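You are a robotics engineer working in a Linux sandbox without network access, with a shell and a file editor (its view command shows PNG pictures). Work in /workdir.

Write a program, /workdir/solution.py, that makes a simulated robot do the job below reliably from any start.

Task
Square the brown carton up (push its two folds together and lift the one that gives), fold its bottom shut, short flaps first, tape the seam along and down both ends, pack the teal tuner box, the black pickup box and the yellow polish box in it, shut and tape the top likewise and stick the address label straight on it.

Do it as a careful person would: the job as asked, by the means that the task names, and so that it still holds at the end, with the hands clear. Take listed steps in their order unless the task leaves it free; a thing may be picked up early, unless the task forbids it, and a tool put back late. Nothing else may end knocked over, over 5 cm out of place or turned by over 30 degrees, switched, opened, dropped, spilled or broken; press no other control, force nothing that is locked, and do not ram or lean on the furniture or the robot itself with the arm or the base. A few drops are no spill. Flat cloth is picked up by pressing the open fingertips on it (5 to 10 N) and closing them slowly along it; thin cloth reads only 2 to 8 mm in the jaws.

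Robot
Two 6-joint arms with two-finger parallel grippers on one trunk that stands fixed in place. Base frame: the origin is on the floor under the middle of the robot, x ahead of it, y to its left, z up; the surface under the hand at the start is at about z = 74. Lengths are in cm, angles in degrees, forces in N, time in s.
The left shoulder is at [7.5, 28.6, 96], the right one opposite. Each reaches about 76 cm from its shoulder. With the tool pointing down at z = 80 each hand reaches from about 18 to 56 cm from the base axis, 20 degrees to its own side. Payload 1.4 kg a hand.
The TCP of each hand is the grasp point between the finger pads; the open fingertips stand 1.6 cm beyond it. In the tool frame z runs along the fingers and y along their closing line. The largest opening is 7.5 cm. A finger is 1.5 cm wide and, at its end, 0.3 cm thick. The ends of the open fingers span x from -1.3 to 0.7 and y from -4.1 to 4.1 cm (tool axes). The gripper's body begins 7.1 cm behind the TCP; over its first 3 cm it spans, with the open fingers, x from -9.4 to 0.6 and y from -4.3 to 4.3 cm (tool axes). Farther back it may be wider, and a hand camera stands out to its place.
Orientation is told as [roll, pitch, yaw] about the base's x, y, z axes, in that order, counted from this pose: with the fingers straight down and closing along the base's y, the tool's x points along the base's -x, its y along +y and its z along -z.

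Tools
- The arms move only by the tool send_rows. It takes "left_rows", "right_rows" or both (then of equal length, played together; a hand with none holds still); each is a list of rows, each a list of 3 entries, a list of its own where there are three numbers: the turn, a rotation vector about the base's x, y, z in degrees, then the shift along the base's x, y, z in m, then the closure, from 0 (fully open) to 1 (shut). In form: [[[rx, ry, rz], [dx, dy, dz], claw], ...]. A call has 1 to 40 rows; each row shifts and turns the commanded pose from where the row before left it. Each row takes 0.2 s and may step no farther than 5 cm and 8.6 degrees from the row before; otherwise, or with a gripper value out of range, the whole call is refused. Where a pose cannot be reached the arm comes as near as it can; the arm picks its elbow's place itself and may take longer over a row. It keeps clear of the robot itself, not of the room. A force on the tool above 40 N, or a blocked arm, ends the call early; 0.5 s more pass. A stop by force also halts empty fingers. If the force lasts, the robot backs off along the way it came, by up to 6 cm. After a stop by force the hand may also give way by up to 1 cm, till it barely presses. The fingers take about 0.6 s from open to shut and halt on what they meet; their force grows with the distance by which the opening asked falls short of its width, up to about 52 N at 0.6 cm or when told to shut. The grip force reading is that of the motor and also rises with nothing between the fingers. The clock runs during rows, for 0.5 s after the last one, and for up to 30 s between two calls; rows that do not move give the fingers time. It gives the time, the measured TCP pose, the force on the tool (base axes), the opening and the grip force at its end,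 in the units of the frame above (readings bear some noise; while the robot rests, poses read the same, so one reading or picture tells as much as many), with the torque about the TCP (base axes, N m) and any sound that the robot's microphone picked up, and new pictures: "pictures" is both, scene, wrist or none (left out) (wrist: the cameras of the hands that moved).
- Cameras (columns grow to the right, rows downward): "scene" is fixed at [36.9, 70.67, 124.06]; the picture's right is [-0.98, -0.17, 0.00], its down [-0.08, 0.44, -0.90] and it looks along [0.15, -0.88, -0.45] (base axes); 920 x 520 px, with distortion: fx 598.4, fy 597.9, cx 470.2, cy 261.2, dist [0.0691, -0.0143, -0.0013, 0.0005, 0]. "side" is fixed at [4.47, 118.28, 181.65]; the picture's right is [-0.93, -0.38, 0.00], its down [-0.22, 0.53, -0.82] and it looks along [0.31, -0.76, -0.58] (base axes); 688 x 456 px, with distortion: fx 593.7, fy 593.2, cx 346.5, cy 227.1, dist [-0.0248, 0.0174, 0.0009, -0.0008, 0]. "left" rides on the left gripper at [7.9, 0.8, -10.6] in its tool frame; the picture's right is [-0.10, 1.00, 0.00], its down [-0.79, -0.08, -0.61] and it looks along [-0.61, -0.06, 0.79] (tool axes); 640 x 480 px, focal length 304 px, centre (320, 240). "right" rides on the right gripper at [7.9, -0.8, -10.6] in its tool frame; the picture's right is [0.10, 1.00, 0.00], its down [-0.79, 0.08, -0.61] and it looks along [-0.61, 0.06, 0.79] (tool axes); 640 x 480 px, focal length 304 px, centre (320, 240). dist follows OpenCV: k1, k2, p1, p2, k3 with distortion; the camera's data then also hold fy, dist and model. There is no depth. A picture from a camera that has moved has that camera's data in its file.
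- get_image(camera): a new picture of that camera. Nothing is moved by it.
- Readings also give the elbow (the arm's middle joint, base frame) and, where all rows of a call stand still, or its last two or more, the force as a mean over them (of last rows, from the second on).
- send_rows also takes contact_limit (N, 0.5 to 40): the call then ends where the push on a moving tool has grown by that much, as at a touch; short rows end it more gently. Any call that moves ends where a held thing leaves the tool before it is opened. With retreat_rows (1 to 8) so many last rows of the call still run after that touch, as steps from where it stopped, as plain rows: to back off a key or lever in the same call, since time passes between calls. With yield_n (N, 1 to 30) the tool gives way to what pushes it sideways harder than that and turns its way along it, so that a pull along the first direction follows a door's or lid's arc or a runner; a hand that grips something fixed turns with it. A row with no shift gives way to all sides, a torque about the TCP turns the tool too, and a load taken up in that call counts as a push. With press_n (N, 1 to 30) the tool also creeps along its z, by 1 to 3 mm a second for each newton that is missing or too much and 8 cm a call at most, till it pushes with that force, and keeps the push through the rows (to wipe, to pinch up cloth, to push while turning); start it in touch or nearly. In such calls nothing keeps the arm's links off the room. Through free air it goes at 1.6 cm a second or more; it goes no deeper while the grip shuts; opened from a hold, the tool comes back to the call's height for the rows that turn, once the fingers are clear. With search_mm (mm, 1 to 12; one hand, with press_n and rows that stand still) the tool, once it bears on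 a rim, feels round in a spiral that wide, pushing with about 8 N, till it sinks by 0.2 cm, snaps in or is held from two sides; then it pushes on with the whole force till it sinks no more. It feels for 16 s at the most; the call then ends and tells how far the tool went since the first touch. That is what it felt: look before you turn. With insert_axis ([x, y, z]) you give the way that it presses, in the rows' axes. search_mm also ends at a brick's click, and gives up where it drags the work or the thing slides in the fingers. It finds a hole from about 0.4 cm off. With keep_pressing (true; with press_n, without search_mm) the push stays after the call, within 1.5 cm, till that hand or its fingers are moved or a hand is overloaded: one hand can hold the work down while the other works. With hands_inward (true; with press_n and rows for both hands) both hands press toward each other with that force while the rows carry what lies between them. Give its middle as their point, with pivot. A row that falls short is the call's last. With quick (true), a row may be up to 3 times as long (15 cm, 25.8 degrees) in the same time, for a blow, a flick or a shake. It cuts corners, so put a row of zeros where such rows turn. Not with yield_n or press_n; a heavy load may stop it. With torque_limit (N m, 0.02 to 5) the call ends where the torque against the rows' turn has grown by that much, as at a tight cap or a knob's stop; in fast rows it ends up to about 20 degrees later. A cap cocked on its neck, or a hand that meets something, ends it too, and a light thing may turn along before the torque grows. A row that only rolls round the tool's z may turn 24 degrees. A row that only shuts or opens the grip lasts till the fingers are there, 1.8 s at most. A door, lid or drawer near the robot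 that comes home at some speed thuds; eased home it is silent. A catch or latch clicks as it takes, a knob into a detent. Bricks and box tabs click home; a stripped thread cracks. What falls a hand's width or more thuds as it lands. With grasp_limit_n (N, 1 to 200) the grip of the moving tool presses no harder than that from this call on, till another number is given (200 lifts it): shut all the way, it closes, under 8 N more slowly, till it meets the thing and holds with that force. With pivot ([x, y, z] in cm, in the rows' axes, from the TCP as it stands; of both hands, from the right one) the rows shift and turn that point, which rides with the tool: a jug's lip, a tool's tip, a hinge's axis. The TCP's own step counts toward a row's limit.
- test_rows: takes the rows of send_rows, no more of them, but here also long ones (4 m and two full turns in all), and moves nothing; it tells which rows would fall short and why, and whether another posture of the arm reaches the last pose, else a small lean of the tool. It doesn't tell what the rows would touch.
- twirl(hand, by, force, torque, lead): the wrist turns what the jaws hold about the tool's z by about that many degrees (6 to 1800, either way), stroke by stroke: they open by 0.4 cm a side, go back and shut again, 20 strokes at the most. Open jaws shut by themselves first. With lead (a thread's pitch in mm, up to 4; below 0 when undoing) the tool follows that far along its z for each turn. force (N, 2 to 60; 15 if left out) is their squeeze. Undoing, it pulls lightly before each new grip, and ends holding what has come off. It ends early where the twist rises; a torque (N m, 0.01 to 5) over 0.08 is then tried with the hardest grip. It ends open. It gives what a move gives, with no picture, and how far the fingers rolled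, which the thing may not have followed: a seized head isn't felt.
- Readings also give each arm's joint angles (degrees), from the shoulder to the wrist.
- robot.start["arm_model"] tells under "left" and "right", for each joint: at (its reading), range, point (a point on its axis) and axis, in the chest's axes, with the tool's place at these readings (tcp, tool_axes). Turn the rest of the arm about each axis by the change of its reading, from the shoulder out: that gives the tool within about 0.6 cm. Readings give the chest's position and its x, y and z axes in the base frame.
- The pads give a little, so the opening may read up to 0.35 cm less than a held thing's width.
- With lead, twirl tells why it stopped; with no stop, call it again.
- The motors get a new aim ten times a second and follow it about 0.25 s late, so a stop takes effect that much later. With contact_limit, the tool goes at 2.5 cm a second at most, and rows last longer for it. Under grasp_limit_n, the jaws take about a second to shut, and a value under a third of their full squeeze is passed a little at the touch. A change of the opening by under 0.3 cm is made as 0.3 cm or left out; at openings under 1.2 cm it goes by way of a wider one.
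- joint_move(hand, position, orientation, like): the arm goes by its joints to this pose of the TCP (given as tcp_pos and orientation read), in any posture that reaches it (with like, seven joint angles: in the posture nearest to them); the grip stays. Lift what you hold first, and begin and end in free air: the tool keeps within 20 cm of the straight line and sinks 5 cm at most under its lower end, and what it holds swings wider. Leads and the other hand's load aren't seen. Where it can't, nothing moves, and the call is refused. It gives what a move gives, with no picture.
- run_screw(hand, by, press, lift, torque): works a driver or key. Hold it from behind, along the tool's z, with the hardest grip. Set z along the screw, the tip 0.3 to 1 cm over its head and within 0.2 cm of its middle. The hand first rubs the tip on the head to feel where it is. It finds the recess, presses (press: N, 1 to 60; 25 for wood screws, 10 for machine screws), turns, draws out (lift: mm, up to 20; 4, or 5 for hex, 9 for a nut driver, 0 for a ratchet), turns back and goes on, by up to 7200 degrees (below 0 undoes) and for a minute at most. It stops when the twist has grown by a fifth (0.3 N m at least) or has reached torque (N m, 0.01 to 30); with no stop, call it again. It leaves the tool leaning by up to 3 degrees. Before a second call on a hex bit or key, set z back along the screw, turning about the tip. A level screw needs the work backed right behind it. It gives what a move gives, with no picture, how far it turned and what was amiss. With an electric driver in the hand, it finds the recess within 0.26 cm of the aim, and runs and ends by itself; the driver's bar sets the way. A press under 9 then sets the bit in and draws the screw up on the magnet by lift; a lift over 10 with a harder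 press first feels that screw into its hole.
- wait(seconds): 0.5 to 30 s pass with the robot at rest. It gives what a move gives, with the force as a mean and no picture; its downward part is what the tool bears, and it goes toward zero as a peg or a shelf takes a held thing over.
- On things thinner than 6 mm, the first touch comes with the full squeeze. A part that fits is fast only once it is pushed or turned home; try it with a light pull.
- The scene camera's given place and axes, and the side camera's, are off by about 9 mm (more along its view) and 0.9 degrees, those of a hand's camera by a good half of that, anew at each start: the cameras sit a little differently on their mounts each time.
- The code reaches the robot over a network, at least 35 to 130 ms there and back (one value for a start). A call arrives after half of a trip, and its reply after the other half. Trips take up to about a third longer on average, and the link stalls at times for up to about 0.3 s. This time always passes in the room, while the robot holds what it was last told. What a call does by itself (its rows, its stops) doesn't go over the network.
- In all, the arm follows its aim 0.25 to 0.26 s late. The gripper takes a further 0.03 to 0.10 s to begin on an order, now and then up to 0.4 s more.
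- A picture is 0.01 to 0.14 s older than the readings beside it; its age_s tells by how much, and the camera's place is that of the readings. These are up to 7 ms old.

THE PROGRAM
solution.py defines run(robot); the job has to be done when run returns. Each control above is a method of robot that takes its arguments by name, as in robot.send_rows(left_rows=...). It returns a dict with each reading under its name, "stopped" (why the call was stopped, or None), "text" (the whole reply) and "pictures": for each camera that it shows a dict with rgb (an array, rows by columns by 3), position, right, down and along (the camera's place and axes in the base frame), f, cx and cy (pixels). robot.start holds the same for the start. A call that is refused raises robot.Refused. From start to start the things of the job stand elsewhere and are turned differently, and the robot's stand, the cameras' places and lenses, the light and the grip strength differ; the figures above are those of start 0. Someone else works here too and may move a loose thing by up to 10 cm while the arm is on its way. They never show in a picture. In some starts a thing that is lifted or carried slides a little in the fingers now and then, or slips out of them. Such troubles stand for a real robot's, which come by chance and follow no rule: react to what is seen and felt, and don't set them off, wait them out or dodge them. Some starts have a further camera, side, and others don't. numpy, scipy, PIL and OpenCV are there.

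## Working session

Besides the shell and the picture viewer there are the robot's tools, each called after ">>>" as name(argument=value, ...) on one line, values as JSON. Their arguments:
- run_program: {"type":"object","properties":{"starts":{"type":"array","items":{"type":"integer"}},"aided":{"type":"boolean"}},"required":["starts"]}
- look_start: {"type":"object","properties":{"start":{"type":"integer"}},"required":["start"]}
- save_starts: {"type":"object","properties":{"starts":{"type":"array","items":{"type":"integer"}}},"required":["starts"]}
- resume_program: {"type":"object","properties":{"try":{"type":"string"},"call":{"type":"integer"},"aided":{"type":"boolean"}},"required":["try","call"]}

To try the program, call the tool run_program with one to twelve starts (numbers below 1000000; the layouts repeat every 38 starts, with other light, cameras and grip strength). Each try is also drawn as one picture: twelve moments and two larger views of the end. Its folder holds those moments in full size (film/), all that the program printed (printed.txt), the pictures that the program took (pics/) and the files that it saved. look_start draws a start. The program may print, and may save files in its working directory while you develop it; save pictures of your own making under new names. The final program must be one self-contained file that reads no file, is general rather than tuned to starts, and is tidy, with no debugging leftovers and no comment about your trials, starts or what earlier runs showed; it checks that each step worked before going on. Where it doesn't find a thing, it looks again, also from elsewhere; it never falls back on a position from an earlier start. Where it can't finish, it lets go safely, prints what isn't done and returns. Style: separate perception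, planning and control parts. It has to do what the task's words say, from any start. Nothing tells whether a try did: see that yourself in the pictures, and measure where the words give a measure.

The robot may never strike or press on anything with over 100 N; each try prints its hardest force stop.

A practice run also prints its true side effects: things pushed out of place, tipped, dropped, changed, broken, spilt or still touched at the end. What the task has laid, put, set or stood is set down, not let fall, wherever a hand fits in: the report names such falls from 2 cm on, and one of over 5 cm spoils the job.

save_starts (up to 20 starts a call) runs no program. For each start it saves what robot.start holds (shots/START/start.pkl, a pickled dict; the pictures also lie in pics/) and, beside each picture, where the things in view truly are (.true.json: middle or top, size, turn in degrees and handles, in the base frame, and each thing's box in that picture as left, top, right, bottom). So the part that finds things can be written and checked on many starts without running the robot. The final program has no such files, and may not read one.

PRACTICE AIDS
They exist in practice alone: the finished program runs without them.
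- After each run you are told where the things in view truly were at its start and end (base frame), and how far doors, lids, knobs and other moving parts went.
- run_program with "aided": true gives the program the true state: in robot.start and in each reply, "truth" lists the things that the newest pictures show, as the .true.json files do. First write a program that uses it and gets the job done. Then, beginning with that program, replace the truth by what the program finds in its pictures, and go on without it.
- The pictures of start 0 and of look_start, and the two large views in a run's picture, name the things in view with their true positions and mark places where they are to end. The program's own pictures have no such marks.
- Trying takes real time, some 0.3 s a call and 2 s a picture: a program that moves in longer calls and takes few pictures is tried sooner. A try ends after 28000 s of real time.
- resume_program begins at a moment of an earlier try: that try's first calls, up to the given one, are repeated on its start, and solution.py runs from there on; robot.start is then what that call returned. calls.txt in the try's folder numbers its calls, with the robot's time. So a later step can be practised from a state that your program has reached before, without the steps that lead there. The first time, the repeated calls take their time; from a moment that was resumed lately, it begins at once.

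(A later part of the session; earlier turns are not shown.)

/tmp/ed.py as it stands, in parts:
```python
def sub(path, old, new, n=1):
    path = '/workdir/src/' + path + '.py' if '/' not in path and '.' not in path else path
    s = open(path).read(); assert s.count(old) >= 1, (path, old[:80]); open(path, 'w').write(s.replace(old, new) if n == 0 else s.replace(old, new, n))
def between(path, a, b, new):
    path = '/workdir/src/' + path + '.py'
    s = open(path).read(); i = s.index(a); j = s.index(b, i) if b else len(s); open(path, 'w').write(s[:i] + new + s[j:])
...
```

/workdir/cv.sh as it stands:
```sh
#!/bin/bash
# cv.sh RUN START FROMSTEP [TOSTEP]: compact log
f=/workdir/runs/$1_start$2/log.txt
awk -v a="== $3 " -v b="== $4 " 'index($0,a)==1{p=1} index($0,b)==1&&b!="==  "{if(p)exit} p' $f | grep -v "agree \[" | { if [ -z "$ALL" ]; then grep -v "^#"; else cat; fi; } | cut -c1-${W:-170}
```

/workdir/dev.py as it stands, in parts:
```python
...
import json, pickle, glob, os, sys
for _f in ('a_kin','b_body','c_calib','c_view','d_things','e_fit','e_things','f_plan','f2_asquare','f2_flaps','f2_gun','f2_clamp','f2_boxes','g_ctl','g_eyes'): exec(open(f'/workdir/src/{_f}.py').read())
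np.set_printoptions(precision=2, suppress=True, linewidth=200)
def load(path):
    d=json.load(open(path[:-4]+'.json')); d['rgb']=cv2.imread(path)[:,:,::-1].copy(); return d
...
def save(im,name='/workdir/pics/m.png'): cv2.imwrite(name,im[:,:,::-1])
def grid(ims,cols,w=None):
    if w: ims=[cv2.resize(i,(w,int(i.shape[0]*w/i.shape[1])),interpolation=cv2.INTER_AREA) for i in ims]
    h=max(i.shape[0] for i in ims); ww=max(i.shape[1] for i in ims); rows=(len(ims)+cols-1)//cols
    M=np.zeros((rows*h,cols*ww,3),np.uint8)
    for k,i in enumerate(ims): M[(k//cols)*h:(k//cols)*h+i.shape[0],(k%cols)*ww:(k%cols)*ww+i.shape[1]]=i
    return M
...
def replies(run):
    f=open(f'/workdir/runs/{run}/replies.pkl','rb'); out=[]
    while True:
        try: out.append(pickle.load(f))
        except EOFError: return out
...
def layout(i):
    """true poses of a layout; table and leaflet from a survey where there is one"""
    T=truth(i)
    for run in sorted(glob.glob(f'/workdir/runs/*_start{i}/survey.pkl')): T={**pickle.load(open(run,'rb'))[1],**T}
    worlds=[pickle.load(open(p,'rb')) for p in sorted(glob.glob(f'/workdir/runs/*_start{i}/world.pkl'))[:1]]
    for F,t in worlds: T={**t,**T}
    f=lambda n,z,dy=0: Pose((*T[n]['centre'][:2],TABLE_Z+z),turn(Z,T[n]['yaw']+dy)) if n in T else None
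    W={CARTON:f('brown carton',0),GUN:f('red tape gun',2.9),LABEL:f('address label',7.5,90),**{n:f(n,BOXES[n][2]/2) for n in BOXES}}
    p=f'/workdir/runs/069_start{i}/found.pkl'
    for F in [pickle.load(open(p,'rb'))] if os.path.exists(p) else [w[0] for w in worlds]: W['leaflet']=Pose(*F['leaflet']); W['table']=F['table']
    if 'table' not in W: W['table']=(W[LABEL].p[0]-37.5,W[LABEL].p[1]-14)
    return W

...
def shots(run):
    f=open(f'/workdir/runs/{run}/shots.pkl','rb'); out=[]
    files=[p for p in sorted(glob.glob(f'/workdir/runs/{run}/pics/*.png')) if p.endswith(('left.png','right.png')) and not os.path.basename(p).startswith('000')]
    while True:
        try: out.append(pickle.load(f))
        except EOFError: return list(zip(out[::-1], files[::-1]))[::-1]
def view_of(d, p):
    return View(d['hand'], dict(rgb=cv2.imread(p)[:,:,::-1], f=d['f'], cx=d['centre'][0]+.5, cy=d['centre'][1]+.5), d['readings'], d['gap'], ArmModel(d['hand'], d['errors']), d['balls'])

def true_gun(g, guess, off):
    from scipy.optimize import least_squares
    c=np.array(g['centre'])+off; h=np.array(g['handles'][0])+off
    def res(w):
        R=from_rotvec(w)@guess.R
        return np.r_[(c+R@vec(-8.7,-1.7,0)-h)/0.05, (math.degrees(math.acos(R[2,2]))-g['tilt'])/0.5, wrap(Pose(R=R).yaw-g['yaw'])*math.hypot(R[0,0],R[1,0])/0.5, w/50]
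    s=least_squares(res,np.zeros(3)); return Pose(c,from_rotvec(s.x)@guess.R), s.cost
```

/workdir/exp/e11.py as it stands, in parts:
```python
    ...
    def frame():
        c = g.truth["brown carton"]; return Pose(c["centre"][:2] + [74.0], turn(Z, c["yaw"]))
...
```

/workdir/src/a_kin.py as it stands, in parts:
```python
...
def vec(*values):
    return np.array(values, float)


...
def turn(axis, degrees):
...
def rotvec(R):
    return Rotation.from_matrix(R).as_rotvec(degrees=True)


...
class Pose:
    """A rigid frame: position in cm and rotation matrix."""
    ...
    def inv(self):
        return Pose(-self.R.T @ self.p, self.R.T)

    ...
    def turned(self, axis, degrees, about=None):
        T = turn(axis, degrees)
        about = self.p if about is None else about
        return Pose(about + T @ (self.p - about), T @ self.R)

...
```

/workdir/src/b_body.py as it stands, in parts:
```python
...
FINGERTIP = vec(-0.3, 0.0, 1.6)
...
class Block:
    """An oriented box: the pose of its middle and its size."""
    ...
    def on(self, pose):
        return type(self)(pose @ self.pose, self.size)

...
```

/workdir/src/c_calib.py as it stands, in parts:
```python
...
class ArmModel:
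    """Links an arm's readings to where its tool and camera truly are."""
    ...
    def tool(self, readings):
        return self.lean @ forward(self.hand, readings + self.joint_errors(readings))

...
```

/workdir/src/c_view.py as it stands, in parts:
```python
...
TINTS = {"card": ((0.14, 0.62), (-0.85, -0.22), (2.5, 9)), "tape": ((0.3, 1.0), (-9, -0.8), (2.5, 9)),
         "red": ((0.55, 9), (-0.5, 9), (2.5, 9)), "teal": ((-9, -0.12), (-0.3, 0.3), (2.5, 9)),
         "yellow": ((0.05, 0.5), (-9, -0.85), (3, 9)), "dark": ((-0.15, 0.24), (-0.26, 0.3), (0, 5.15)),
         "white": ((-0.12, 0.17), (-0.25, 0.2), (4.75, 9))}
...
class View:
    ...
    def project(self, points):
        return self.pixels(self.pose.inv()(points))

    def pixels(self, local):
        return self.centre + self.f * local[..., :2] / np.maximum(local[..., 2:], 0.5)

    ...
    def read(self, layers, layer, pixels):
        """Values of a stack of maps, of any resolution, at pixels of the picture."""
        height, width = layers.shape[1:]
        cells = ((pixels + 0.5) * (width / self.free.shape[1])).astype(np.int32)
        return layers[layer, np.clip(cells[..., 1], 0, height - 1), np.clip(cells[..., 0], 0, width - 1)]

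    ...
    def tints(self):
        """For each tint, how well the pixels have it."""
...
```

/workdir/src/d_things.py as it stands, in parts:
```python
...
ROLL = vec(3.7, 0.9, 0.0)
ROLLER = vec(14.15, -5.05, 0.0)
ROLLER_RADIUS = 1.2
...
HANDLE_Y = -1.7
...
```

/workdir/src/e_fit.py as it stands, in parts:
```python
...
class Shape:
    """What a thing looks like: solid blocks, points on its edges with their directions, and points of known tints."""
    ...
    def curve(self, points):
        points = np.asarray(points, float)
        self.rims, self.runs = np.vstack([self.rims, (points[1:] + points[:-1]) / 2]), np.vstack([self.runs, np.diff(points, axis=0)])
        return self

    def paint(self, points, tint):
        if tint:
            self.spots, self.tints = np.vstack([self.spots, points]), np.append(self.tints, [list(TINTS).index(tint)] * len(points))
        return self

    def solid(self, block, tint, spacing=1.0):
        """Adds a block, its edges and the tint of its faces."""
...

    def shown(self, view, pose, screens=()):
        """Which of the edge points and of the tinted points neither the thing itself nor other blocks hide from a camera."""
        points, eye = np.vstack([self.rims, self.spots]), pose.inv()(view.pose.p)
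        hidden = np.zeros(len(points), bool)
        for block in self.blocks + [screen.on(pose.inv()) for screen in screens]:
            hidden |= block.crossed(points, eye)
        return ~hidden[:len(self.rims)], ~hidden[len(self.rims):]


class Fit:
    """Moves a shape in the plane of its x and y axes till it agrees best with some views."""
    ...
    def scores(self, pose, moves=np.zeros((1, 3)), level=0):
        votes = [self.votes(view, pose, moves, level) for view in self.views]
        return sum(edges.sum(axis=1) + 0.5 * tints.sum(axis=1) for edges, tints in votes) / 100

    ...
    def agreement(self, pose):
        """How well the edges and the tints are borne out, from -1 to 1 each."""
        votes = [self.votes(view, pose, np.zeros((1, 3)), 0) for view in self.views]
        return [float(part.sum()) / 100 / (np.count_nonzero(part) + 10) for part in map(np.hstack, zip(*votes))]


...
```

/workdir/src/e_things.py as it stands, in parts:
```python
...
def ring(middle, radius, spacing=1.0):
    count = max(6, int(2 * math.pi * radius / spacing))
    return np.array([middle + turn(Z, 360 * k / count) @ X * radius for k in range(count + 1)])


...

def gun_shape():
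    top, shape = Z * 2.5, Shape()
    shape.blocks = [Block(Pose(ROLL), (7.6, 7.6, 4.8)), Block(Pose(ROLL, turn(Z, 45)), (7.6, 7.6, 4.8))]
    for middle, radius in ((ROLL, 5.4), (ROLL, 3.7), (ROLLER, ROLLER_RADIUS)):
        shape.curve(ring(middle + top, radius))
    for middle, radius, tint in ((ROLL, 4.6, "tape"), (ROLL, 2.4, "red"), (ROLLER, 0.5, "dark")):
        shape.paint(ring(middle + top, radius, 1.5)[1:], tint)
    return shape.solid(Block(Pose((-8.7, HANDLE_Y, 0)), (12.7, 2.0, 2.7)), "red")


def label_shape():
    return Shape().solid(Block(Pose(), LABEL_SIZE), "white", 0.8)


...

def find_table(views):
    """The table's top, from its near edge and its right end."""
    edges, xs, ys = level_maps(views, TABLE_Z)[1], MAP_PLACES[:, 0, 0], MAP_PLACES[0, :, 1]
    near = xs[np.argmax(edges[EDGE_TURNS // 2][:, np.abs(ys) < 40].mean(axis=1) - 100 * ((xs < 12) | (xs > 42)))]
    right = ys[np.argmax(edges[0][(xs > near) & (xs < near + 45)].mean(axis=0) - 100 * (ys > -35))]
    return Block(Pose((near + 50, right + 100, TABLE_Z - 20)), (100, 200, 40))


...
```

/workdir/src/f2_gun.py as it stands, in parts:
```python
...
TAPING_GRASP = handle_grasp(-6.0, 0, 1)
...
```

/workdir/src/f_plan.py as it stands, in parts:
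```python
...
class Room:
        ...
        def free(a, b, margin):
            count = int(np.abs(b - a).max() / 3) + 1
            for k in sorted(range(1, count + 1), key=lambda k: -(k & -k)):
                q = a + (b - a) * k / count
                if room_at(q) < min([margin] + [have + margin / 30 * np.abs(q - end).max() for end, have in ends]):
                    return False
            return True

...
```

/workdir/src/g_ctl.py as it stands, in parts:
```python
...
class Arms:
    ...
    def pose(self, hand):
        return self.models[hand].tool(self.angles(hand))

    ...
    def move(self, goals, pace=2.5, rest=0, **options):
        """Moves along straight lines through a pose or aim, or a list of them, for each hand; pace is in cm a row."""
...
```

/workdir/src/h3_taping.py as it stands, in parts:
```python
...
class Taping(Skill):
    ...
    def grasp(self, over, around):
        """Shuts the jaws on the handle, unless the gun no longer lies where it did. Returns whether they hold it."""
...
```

```bash
cd /workdir; cat > /tmp/t2.py <<'E'
exec(open('/workdir/dev.py').read())
L=pickle.load(open('inhand.pkl','rb')); ims=[]
for run,n,p,d,D in L:
    if (run[-2:],n) in (('43',146),('56',147),('75',154),('56',187)):
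        v=view_of(d,p); T=ArmModel('left',d['errors']).tool(d['readings'])
        im=np.where(v.free[...,None]>0,v.rgb,v.rgb//4*3+np.uint8([0,0,50])).copy()
        sh=gun_shape(); P=T@TAPING_GRASP.inv(); r,_=sh.shown(v,P)
        for u in v.project(P(sh.rims[r])): cv2.circle(im,tuple(np.rint(np.clip(u,-999,9999)).astype(int).tolist()),2,(0,255,0),-1)
        ims.append(im)
save(grid(ims,2,520))
E
python3 /tmp/t2.py; cat src/c_view.py | sed -n 1,101p
```

```text
# ---------------------------------------------------------------- perception: pictures

TINTS = {"card": ((0.14, 0.62), (-0.85, -0.22), (2.5, 9)), "tape": ((0.3, 1.0), (-9, -0.8), (2.5, 9)),
         "red": ((0.55, 9), (-0.5, 9), (2.5, 9)), "teal": ((-9, -0.12), (-0.3, 0.3), (2.5, 9)),
         "yellow": ((0.05, 0.5), (-9, -0.85), (3, 9)), "dark": ((-0.15, 0.24), (-0.26, 0.3), (0, 5.15)),
         "white": ((-0.12, 0.17), (-0.25, 0.2), (4.75, 9))}
EDGE_TURNS = 8
EDGE_FLOOR = (0.15, 0.25, 0.35)


def edge_turn(run):
    """Which of a view's edge maps holds the edges that run along the given directions in the picture."""
    return np.rint(np.arctan2(run[..., 0], -run[..., 1]) / np.pi * EDGE_TURNS).astype(int) % EDGE_TURNS


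class View:
    """One picture of a hand camera, with the joint readings and the opening of the jaws at which it was taken."""

    def __init__(self, hand, picture, readings, gap, model, balls=(), slack=9):
        self.hand, self.readings, self.gap, self.balls = hand, readings, gap, balls
        self.rgb = np.ascontiguousarray(picture["rgb"], np.uint8)
        self.f, self.centre = float(picture["f"]), vec(picture["cx"] - 0.5, picture["cy"] - 0.5)
        self.pose = model.camera(readings)
        self.mask(model, slack)

    def mask(self, model, slack=9):
        """Masks the hand itself, with some pixels to spare, and the balls that stand for what else of the robot is in the way."""
        self.free, self.maps = np.ones(self.rgb.shape[:2], np.uint8), {}
        fingers = FINGER_OUTLINE[:, :3] + np.outer(FINGER_OUTLINE[:, 3], Y * self.gap)
        for part in (fingers[FINGER_OUTLINE[:, 3] > 0], fingers[FINGER_OUTLINE[:, 3] < 0], CARRIAGE.corners()):
            cv2.fillPoly(self.free, [cv2.convexHull(self.pixels(model.mount.inv()(part)).astype(np.int32))], 0)
        for *middle, radius in self.balls:
            place = self.pose.inv()(middle)
            if place[2] > max(radius + 1, np.linalg.norm(place) / 2):
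                cv2.circle(self.free, tuple(map(int, self.pixels(place))), int(self.f * radius / place[2]), 0, -1)
        self.free = cv2.erode(self.free, np.ones((slack, slack), np.uint8))

    def project(self, points):
        return self.pixels(self.pose.inv()(points))

    def pixels(self, local):
        return self.centre + self.f * local[..., :2] / np.maximum(local[..., 2:], 0.5)

    def local_rays(self, pixels):
        flat = (np.asarray(pixels, float) - self.centre) / self.f
        rays = np.concatenate([flat, np.ones(flat.shape[:-1] + (1,))], axis=-1)
        return rays / np.linalg.norm(rays, axis=-1, keepdims=True)

    def read(self, layers, layer, pixels):
        """Values of a stack of maps, of any resolution, at pixels of the picture."""
        height, width = layers.shape[1:]
        cells = ((pixels + 0.5) * (width / self.free.shape[1])).astype(np.int32)
        return layers[layer, np.clip(cells[..., 1], 0, height - 1), np.clip(cells[..., 0], 0, width - 1)]

    def sees(self, points):
        return self.read(self.packed("free", lambda: [self.free.astype(np.float32)]), 0, self.project(points)) > 0

    def packed(self, key, make):
        """A stack of maps from -100 to 100, zero on the rim and where the robot is in the way."""
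        if key not in self.maps:
            layers = np.array([np.rint(100 * layer).astype(np.int8) for layer in make()])
            free = cv2.resize(self.free * 255, layers.shape[:0:-1], interpolation=cv2.INTER_AREA) > 200
            free[[0, -1]] = free[:, [0, -1]] = False
            self.maps[key] = layers * free
        return self.maps[key]

    def chroma(self, rgb):
        """Logarithms of red and of blue over green, and of the brightness."""
        red, green, blue = cv2.split(np.log(rgb.astype(np.float32) + 6))
        return red - green, blue - green, (red + green + blue) / 3

    def tints(self):
        """For each tint, how well the pixels have it."""
        def make():
            channels = self.chroma(cv2.pyrDown(self.rgb))
            for ranges in TINTS.values():
                inside = [np.minimum(value - low, high - value) / soft for value, (low, high), soft in zip(channels, ranges, (0.04, 0.05, 0.15))]
                yield np.clip(np.min(inside, axis=0), -1, 1)

        return self.packed("tints", make)

    def edges(self, level):
        """For each direction across an edge, how well the pixels lie on one; higher levels forgive more."""
        def sharp():
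            channels = [cv2.GaussianBlur(c, (0, 0), blur) * gain for c, blur, gain in
                        zip(self.chroma(cv2.add(self.rgb, (12, 12, 12, 0))), (1.4, 1.4, 0.9), (1.0, 0.8, 1.0))]
            slopes = [(cv2.Sobel(c, -1, 1, 0, scale=1 / 8), cv2.Sobel(c, -1, 0, 1, scale=1 / 8)) for c in channels]
            xx, xy, yy = (cv2.GaussianBlur(sum(s[i] * s[j] for s in slopes), (0, 0), 0.7) for i, j in ((0, 0), (0, 1), (1, 1)))
            size = np.sqrt(xx + yy)
            height = (size / (cv2.dilate(size, np.ones((5, 5), np.uint8)) + 0.008)) ** 2 / (xx + yy + 1e-9)
            for angle in 2 * np.pi * np.arange(EDGE_TURNS) / EDGE_TURNS:
                yield height * np.maximum((xx - yy) * math.cos(angle) + 2 * xy * math.sin(angle), 0) - EDGE_FLOOR[0]

        def widened():
            for layer in self.edges(level - 1):
                wide = cv2.dilate(layer.astype(np.float32) / 100, np.ones((3, 3), np.uint8))
                yield cv2.pyrDown(wide) + EDGE_FLOOR[level - 1] - EDGE_FLOOR[level]

        return self.packed(level, widened if level else sharp)
```

View /workdir/pics/m.png

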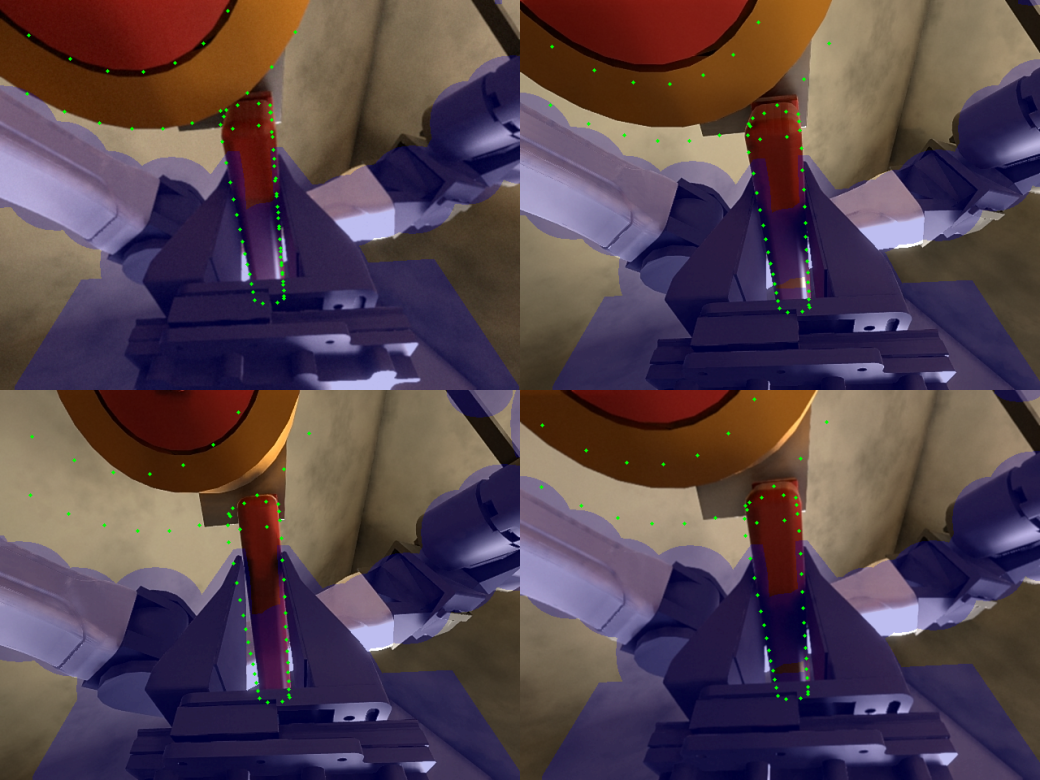

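```bash
cd /workdir; cat ed.py | head -30; cat > /tmp/p.py <<'E'
from ed import *
sub('e_fit','''    def shown(self''','''    def move(self, pose):
        self.blocks = [block.on(pose) for block in self.blocks]
        self.rims, self.runs, self.spots = pose(self.rims), self.runs @ pose.R.T, pose(self.spots)
        return self

    def shown(self''')
between('e_things','def gun_shape():','def label_shape','''def gun_shape(spacing=1.0):
    top, shape = Z * 2.5, Shape()
    shape.blocks = [Block(Pose(ROLL), (7.6, 7.6, 4.8)), Block(Pose(ROLL, turn(Z, 45)), (7.6, 7.6, 4.8))]
    for middle, radius in ((ROLL, 5.4), (ROLL, 3.7), (ROLLER, ROLLER_RADIUS)):
        shape.curve(ring(middle + top, radius, spacing))
    for middle, radius, tint in ((ROLL, 4.6, "tape"), (ROLL, 2.4, "red"), (ROLLER, 0.5, "dark")):
        shape.paint(ring(middle + top, radius, 1.5 * spacing)[1:], tint)
    return shape.solid(Block(Pose((-8.7, HANDLE_Y, 0)), (12.7, 2.0, 2.7)), "red", spacing)


''')
E
python3 /tmp/p.py; cat > /tmp/t2.py <<'E'
exec(open('/workdir/dev.py').read())
L=pickle.load(open('inhand.pkl','rb'))
JAWS=Pose(R=np.column_stack([Z,X,Y]))
def fitg(view,tool,grasp,pen):
    fit=Fit(gun_shape(0.3).move((grasp@JAWS).inv()),[view]); start=tool@JAWS; at=np.zeros(3)
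    for level,step,counts in ((2,(0.4,0.25,3),(9,6,7)),(1,(0.2,0.1,1.2),(5,4,7)),(0,(0.08,0.04,0.5),(5,4,7))):
        moves=np.array(list(itertools.product(*[np.arange(-n,n+1)*s for n,s in zip(counts,step)])))
        here=start@Pose((at[0],at[1],0),turn(Z,at[2]))
        tot=np.column_stack([at[:2]+moves[:,:2]@turn(Z,at[2])[:2,:2].T, at[2]+moves[:,2]])
        sc=fit.scores(here,moves,level)-pen*np.minimum(np.abs(tot[:,0]),1.0)
        at=tot[sc.argmax()]
    here=start@Pose((at[0],at[1],0),turn(Z,at[2]))
    return at,fit.agreement(here),(here@(grasp@JAWS).inv()).inv()@tool
for run,n,p,d,D in L:
    v=view_of(d,p); T=ArmModel('left',d['errors']).tool(d['readings']); D=Pose(*D); o=[]
    for pen in (0,15):
        at,ag,g=fitg(v,T,TAPING_GRASP,pen); o+=[at,np.round(ag,2),'z',round((TAPING_GRASP@g.inv())(ROLLER)[2],1),'|']
    print(run[-2:],n,'true',round(rotvec(D.R)[1],1),round((D(ROLLER)-ROLLER)[2],1),'|',*o)
E
time python3 /tmp/t2.py | sed 's/  */ /g'
```

```text
def sub(path, old, new, n=1):
    path = '/workdir/src/' + path + '.py' if '/' not in path and '.' not in path else path
    s = open(path).read(); assert s.count(old) >= 1, (path, old[:80]); open(path, 'w').write(s.replace(old, new) if n == 0 else s.replace(old, new, n))
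def between(path, a, b, new):
    path = '/workdir/src/' + path + '.py'
    s = open(path).read(); i = s.index(a); j = s.index(b, i) if b else len(s); open(path, 'w').write(s[:i] + new + s[j:])
def app(path, new): open('/workdir/src/' + path + '.py', 'a').write(new)
14 197 true 3.7 -1.1 | [0.59 0.88 3.5 ] [0.18 0.58] z 0.6 | [0. 0.91 0.7 ] [0.23 0.49] z 0.2 |
14 276 true 0.7 -0.1 | [0.4 0.59 5.3 ] [0.18 0.47] z 1.5 | [0.24 0.48 3.4 ] [0.18 0.48] z 1.0 |
14 450 true 0.4 -0.1 | [-0.56 -0.11 -4.5 ] [0.32 0.59] z -1.0 | [-0.4 0. -2.5] [0.3 0.57] z -0.5 |
29 139 true 0.6 0.1 | [-0.44 0.1 -1.5 ] [0.32 0.53] z -0.1 | [-0.24 0.09 -0.3 ] [0.27 0.54] z 0.1 |
29 199 true 4.6 -1.5 | [ 0. 0.33 -2.5 ] [0.3 0.4] z -0.9 | [ 0. 0.33 -2.5 ] [0.3 0.4] z -0.9 |
34 178 true -0.3 0.1 | [ -2.1 -0.9 -25.3] [0.06 0.75] z -6.6 | [ 0.02 -0.28 -3.3 ] [0.24 0.39] z -1.2 |
37 178 true 0.1 0.0 | [ -0.8 -0.2 -10. ] [0.18 0.5 ] z -2.7 | [-0. 0.07 -2.7 ] [0.19 0.51] z -0.9 |
37 327 true 4.5 -1.5 | [-0.24 0.37 -6.7 ] [0.31 0.59] z -2.1 | [-0.04 0.42 -5. ] [0.27 0.61] z -1.7 |
37 388 true 0.4 -0.3 | [-0.32 0.04 -2.5 ] [0.31 0.59] z -0.6 | [-0.14 0.11 -0.9 ] [0.29 0.59] z -0.2 |
t8 161 true 0.4 -0.6 | [-0.09 -0.21 -2.1 ] [0.33 0.39] z -0.6 | [-0.06 -0.22 -2.1 ] [0.31 0.4 ] z -0.7 |
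t8 313 true 0.7 -0.5 | [0.71 0.21 6.1 ] [0.23 0.54] z 1.4 | [-0.24 -0.05 -2.2 ] [0.29 0.51] z -0.5 |
t9 186 true -0.3 0.1 | [-0. 0.13 -1.3 ] [0.3 0.57] z -0.5 | [-0.12 0.14 -2. ] [0.32 0.57] z -0.6 |
43 146 true 0.2 0.1 | [0.58 0.18 4.4 ] [0.24 0.62] z 1.0 | [ 0.09 -0.15 -1.8 ] [0.21 0.67] z -0.7 |
43 286 true 0.5 0.2 | [0.67 0.24 6.2 ] [0.22 0.67] z 1.5 | [ 0.09 -0.12 -0.6 ] [0.22 0.69] z -0.3 |
47 151 true 0.3 -0.1 | [ 0.93 0.65 10.3 ] [0.18 0.68] z 2.7 | [ 0. 0.12 -0.2 ] [0.22 0.57] z -0.1 |
50 150 true 0.4 0.1 | [-0.6 0.22 -3.1 ] [0.29 0.55] z -0.5 | [-0.08 0.25 0. ] [0.26 0.56] z 0.1 |
50 314 true 0.3 -0.0 | [-0.28 0.18 -0.3 ] [0.29 0.62] z 0.2 | [0.01 0.18 1.4 ] [0.24 0.66] z 0.5 |
56 147 true 3.7 -1.2 | [ -2.05 -0.17 -21.3 ] [0.14 0.8 ] z -5.3 | [-0.28 0.32 -4. ] [0.3 0.51] z -1.1 |
56 187 true 17.7 -9.3 | [ 2.31 -0.84 -22.4 ] [0.37 0.8 ] z -10.0 | [ 2.31 -0.84 -22.4 ] [0.37 0.8 ] z -10.0 |
56 216 true 4.5 -4.3 | [ 2.6 -0.35 -4.3 ] [0.36 0.8 ] z -4.1 | [ 2.6 -0.35 -4.3 ] [0.36 0.8 ] z -4.1 |
59 167 true 0.2 -0.1 | [ -2.79 -0.69 -23.4 ] [0.19 0.67] z -5.2 | [ 0. -0.23 -3.2 ] [0.22 0.34] z -1.1 |
66 150 true -0.0 -0.0 | [ 0.45 -0.11 0.1 ] [0.2 0.45] z -0.4 | [ 0.03 -0.37 -5.5 ] [0.2 0.41] z -2.0 |
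66 349 true -1.8 0.3 | [1.5 0.88 7.2 ] [0.22 0.5 ] z 1.0 | [ 0.22 0.15 -7.3 ] [0.17 0.44] z -2.8 |
72 161 true 0.6 -0.5 | [-0.21 0.26 0.9 ] [0.24 0.49] z 0.5 | [-0.22 0.31 1.6 ] [0.24 0.51] z 0.8 |
75 154 true 10.1 -3.7 | [ -0.93 0.1 -20.9 ] [0.2 0.73] z -6.3 | [ 0.03 0.2 -13.5 ] [0.21 0.38] z -4.7 |
75 221 true 0.4 -0.1 | [0.55 0.37 4.9 ] [0.21 0.54] z 1.2 | [ 0.01 0.06 -1.6 ] [0.2 0.55] z -0.6 |
75 364 true 0.4 -0.4 | [0.5 0.13 3.2 ] [0.19 0.58] z 0.6 | [-0.08 -0.3 -5.4 ] [0.19 0.6 ] z -1.8 |
real	0m16.816s
user	0m15.213s
sys	0m1.834s
```

```bash
cd /workdir; cat > /tmp/t.py <<'E'
exec(open('/workdir/dev.py').read())
for run,ns in (('090_start56',(147,187,216)),('090_start75',(154,)),('089_start37',(327,))):
    S=shots(run); d=[d for d,p in S if d['hand']=='left' and d['n']>100][0]; M=ArmModel('left',d['errors'])
    for n,r,T in replies(run):
        if any(m-5<n<m for m in ns) and r['left_finger_gap']<3:
            g=T['red tape gun']; t=M.tool(np.delete(np.array(r['left_joint angles'],float),2))
            G=true_gun(g,t@TAPING_GRASP.inv(),d['offset'])[0]; D=TAPING_GRASP@t.inv()@G
            print(run[-2:],n,g['n'],round(r['t'],1),'tip',t(FINGERTIP).round(1),'gap',r['left_finger_gap'],r['left_gripper_force'],'rot',rotvec(D.R).round(1),'pads',(D(TAPING_GRASP.p)-TAPING_GRASP.p).round(1),r.get('heard'))
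E
python3 /tmp/t.py; grep -h "left the tool" runs/090*/log.txt | cut -c1-200; ./cv.sh 090 56 tape | grep -v "stroke\|note\|TRUE" | cut -c1-140
```

```text
56 144 144 291.3 tip [30.5 18.3 74.7] gap 2.19 53.8 rot [-0.1  0.  -0.6] pads [-0.3  0.4  0.1] None
56 145 145 293.2 tip [30.5 18.3 81.7] gap 2.19 54.3 rot [ 0.6  0.6 -0.2] pads [-0.3  0.3 -0. ] None
56 146 146 300.4 tip [ 27.4 -12.  107.5] gap 2.19 54.3 rot [-1.3  3.3 -0.7] pads [0.4 0.5 0.1] None
56 184 184 375.0 tip [30.5 18.6 74.7] gap 2.19 53.8 rot [ 0.1  0.  -0.4] pads [-0.1  0.4  0.1] None
56 185 185 376.9 tip [30.7 18.7 81.8] gap 2.17 53.7 rot [-0.7 11.5  0.1] pads [-0.9  0.3 -3.2] None
56 186 186 384.7 tip [ 29.2 -12.2 107. ] gap 2.17 54.0 rot [-0.2 17.2 -0.2] pads [-0.7  0.5 -3.1] None
56 212 212 428.7 tip [29.6 17.9 77.2] gap 2.17 53.2 rot [  1.6 -10.4   0.3] pads [-0.2  0.2 -2.8] None
56 213 213 429.6 tip [29.6 17.8 77.3] gap 2.17 54.1 rot [  1.8 -10.3   0.5] pads [-0.1  0.3 -2.9] None
56 214 214 431.5 tip [29.3 18.2 85.2] gap 2.17 53.8 rot [ 0.5 -3.2  0.1] pads [-0.4  0.3 -2.9] None
56 215 215 434.6 tip [ 33.    7.2 105.7] gap 2.17 53.9 rot [-0.6  4.3  0.5] pads [-0.5  0.3 -2.8] None
75 151 151 292.3 tip [34.  20.4 74.8] gap 2.18 49.5 rot [ 0.  -0.  -0.6] pads [-0.2  0.4  0. ] None
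75 152 152 294.1 tip [33.9 20.5 81.8] gap 2.18 49.6 rot [ 0.6 -0.1 -0.6] pads [-0.2  0.3 -0. ] None
75 153 153 300.6 tip [ 27.6 -11.  107.3] gap 2.18 49.6 rot [-1.1  9.5 -1. ] pads [ 0.5  0.5 -0.2] None
37 324 324 652.8 tip [35.1 21.  74.7] gap 2.19 50.0 rot [ 0.1  0.  -0.1] pads [-0.4  0.3  0.1] None
37 325 325 654.6 tip [35.1 21.1 81.6] gap 2.19 49.9 rot [-0.  -0.2 -0.2] pads [-0.3  0.4 -0. ] None
37 326 326 661.7 tip [ 28.1 -10.4  99.6] gap 2.19 49.8 rot [-3.5  4.1 -0.6] pads [ 0.5  0.4 -0.1] None
#206 t423 r [ 47.6 -46.2  90.8] F1 g2.29 w 90.1 stopped in row 4 (right hand): the held thing left the tool; the commanded pose is now the measured one stopped in row 4 (right hand): the held thing le
#223 t459 r [ 44.1 -31.8  82.1] F1 g3.78 w 89.7 stopped in row 5 (right hand): the held thing left the tool; the commanded pose is now the measured one stopped in row 5 (right hand): the held thing le
== tape from call 123 cpu 34
   SEEN [42.1 -1.4 87.2] 37.0 shear 0 [90 90 93 90] agree 0.26 views 1 cpu 0.4
   after hold_down [-0.2 -0.  -0. ] [-0.5 -0.9 -0.3]
   swing [34. 28.] 53 cpu 0.07
   in hand: roller off [ 0.3 -0.4 -0. ] turn -1.31
   SEEN [42.3 -1.2 87.2] 37.9 shear 0 [90 87 90 87] agree 0.24 views 2 cpu 0.97
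   SEEN [43.3 -0.9 87.2] 40.3 shear 0 [90 84 90 90] agree 0.22 views 1 cpu 0.44
   after hold_down [-0.1  0.1  0.1] [-0.3 -1.1 -0.2]
   in hand: roller off [0. 0. 0.] turn 0.0
   SEEN [41.4 -2.1 87.2] 20.4 shear 0 [90 90 90 87] agree 0.22 views 2 cpu 0.86
!  MISHAP the hands have no room to take the carton ['tape:2764', 'lift_to:2328', 'plan_lift:1490', 'g:2894', 'plan_clamp:1418']
!! TROUBLE the hands have no room to take the carton ['do:2719', 'tape:2764', 'lift_to:2328', 'plan_lift:1490', 'g:2894', 'plan_clamp:1418']
```

```bash
cd /workdir; cat > /tmp/p.py <<'E'
from ed import *
sub('e_fit','''    def move(self, pose):
        self.blocks = [block.on(pose) for block in self.blocks]
        self.rims, self.runs, self.spots = pose(self.rims), self.runs @ pose.R.T, pose(self.spots)
        return self

''','')
sub('e_things','def gun_shape(spacing=1.0):','def gun_shape():')
sub('e_things','radius, spacing))\n    for middle, radius, tint','radius))\n    for middle, radius, tint')
sub('e_things','1.5 * spacing)[1:]','1.5)[1:]')
sub('e_things','"red", spacing)','"red")')
sub('e_things','''def find_table(views):''','''def gun_slip(before, after, mount, grasp):
    """How the held gun has slid and pivoted between the pads from one view of that hand to the next, as a pose in the tool's frame."""
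    roll = np.vstack([ring(ROLL + Z * 2.5, radius, 0.5) for radius in np.arange(3.0, 6.3, 0.13)])
    handle = [(x, HANDLE_Y + y, 1.0) for x in np.arange(-6, -2, 0.3) for y in np.arange(-1.5, 1.5, 0.1)]
    spots, layers = grasp.inv()(np.vstack([roll, handle])), [[list(TINTS).index(tint)] for tint in ("tape", "red")]

    def moved(slip):
        return Pose((slip[0], 0, slip[1])).turned(Y, -slip[2], vec(slip[0], 0, slip[1]))

    def looks(view, slip):
        return np.sign(view.read(view.tints(), layers, view.pixels((mount.inv() @ moved(slip))(spots))))

    def unlikeness(slip):
        products = first * looks(after, slip)
        return np.count_nonzero(products < 0) / (np.count_nonzero(products) + 1) + min(abs(slip[1]), 1.0) / 60

    spots = spots[looks(before, np.zeros(3)).any(axis=0)]
    first = looks(before, np.zeros(3))
    guesses = sorted(itertools.product(np.arange(-1, 1.1, 0.25), (0, 0.7, 1.5, 2.3, 3), range(-4, 20, 2)), key=unlikeness)
    fits = [minimize(unlikeness, guess, method="Nelder-Mead", options={"initial_simplex": guess + np.diag((0.2, 0.2, 2, 0))[:, :3], "xatol": 0.02})
            for guess in [(0, 0, 0)] + guesses[:3]]
    return moved(min(fits, key=lambda fit: fit.fun).x)


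def find_table(views):''')
E
python3 /tmp/p.py; head -22 src/a_kin.py; cat > /tmp/t2.py <<'E'
exec(open('/workdir/dev.py').read())
from scipy.optimize import minimize
import time
L=pickle.load(open('inhand.pkl','rb')); by={}
for e in L: by.setdefault(e[0],[]).append(e)
for run,es in by.items():
    if len(es)<2: continue
    es.sort(key=lambda e:abs(rotvec(e[4][1])[1])); a=es[0]; va=view_of(a[3],a[2]); M=ArmModel('left',a[3]['errors']); Da=Pose(*a[4]); ga=Da.inv()@TAPING_GRASP
    for b in es[1:]:
        t=time.time(); s=gun_slip(va,view_of(b[3],b[2]),M.mount,ga); g=ga@s.inv(); D=TAPING_GRASP@g.inv(); Db=Pose(*b[4])
        print(run[-2:],a[1],b[1],'true',round(rotvec(Db.R)[1],1),(Db(TAPING_GRASP.p)-TAPING_GRASP.p).round(1)[::2],(Db(ROLLER)-ROLLER).round(1)[::2],'fit',round(rotvec(D.R)[1],1),(D(TAPING_GRASP.p)-TAPING_GRASP.p).round(1)[::2],(D(ROLLER)-ROLLER).round(1)[::2],round(time.time()-t,1))
E
python3 /tmp/t2.py | sed 's/  */ /g'
```

```text
import contextlib
import functools
import itertools
import math
import numpy as np
import cv2
from scipy.spatial.distance import cdist
from scipy.spatial.transform import Rotation
from scipy.optimize import least_squares

# ---------------------------------------------------------------- geometry

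X, Y, Z = np.eye(3)
TABLE_Z = 74.0
TOOL_DOWN = np.diag([-1.0, 1.0, -1.0])


def vec(*values):
    return np.array(values, float)


def unit(v):
14 450 276 true 0.7 [0.2 0.3] [ 0.2 -0.1] fit 0.9 [0.3 0.2] [ 0.3 -0.1] 0.2
14 450 197 true 3.7 [0.5 0.2] [ 0.5 -1.1] fit 1.6 [0.7 0.1] [ 0.7 -0.5] 0.2
29 139 199 true 4.6 [0.1 0. ] [ 0.1 -1.5] fit 4.2 [0.2 0. ] [ 0.2 -1.3] 0.2
37 178 388 true 0.4 [ 0.1 -0.1] [ 0. -0.3] fit 2.5 [ 0. -0.] [-0. -0.8] 0.2
37 178 327 true 4.5 [ 0.3 -0.1] [ 0.3 -1.5] fit 4.9 [ 0.4 -0.1] [ 0.4 -1.7] 0.2
t8 161 313 true 0.7 [-0.1 -0.2] [-0.2 -0.5] fit 0.5 [-0.2 -0.3] [-0.2 -0.6] 0.2
43 146 286 true 0.5 [-0.2 0.2] [-0.2 0.2] fit 0.4 [-0.1 0.2] [-0.1 0.1] 0.2
50 314 150 true 0.4 [0.2 0.2] [0.2 0.1] fit 0.5 [ 0.2 -0.1] [ 0.2 -0.2] 0.2
56 147 216 true 4.5 [-0.5 -2.8] [-0.5 -4.3] fit 21.8 [-0.9 -0.7] [-2.2 -8.1] 0.2
56 147 187 true 17.7 [-1.1 -3.1] [-1.9 -9.3] fit 21.0 [-1. -3.] [ -2.2 -10.2] 0.2
66 150 349 true -1.8 [ 0.9 -0.3] [0.9 0.3] fit 2.5 [ 0.5 -0.2] [ 0.4 -1.1] 0.2
75 364 221 true 0.4 [ 0.1 -0.1] [ 0. -0.1] fit -1.3 [ 0.1 -0.1] [0.1 0.2] 0.2
75 364 154 true 10.1 [ 0.3 -0.3] [-0. -3.7] fit 9.3 [ 0.3 -0.2] [ 0.1 -3.5] 0.2
```

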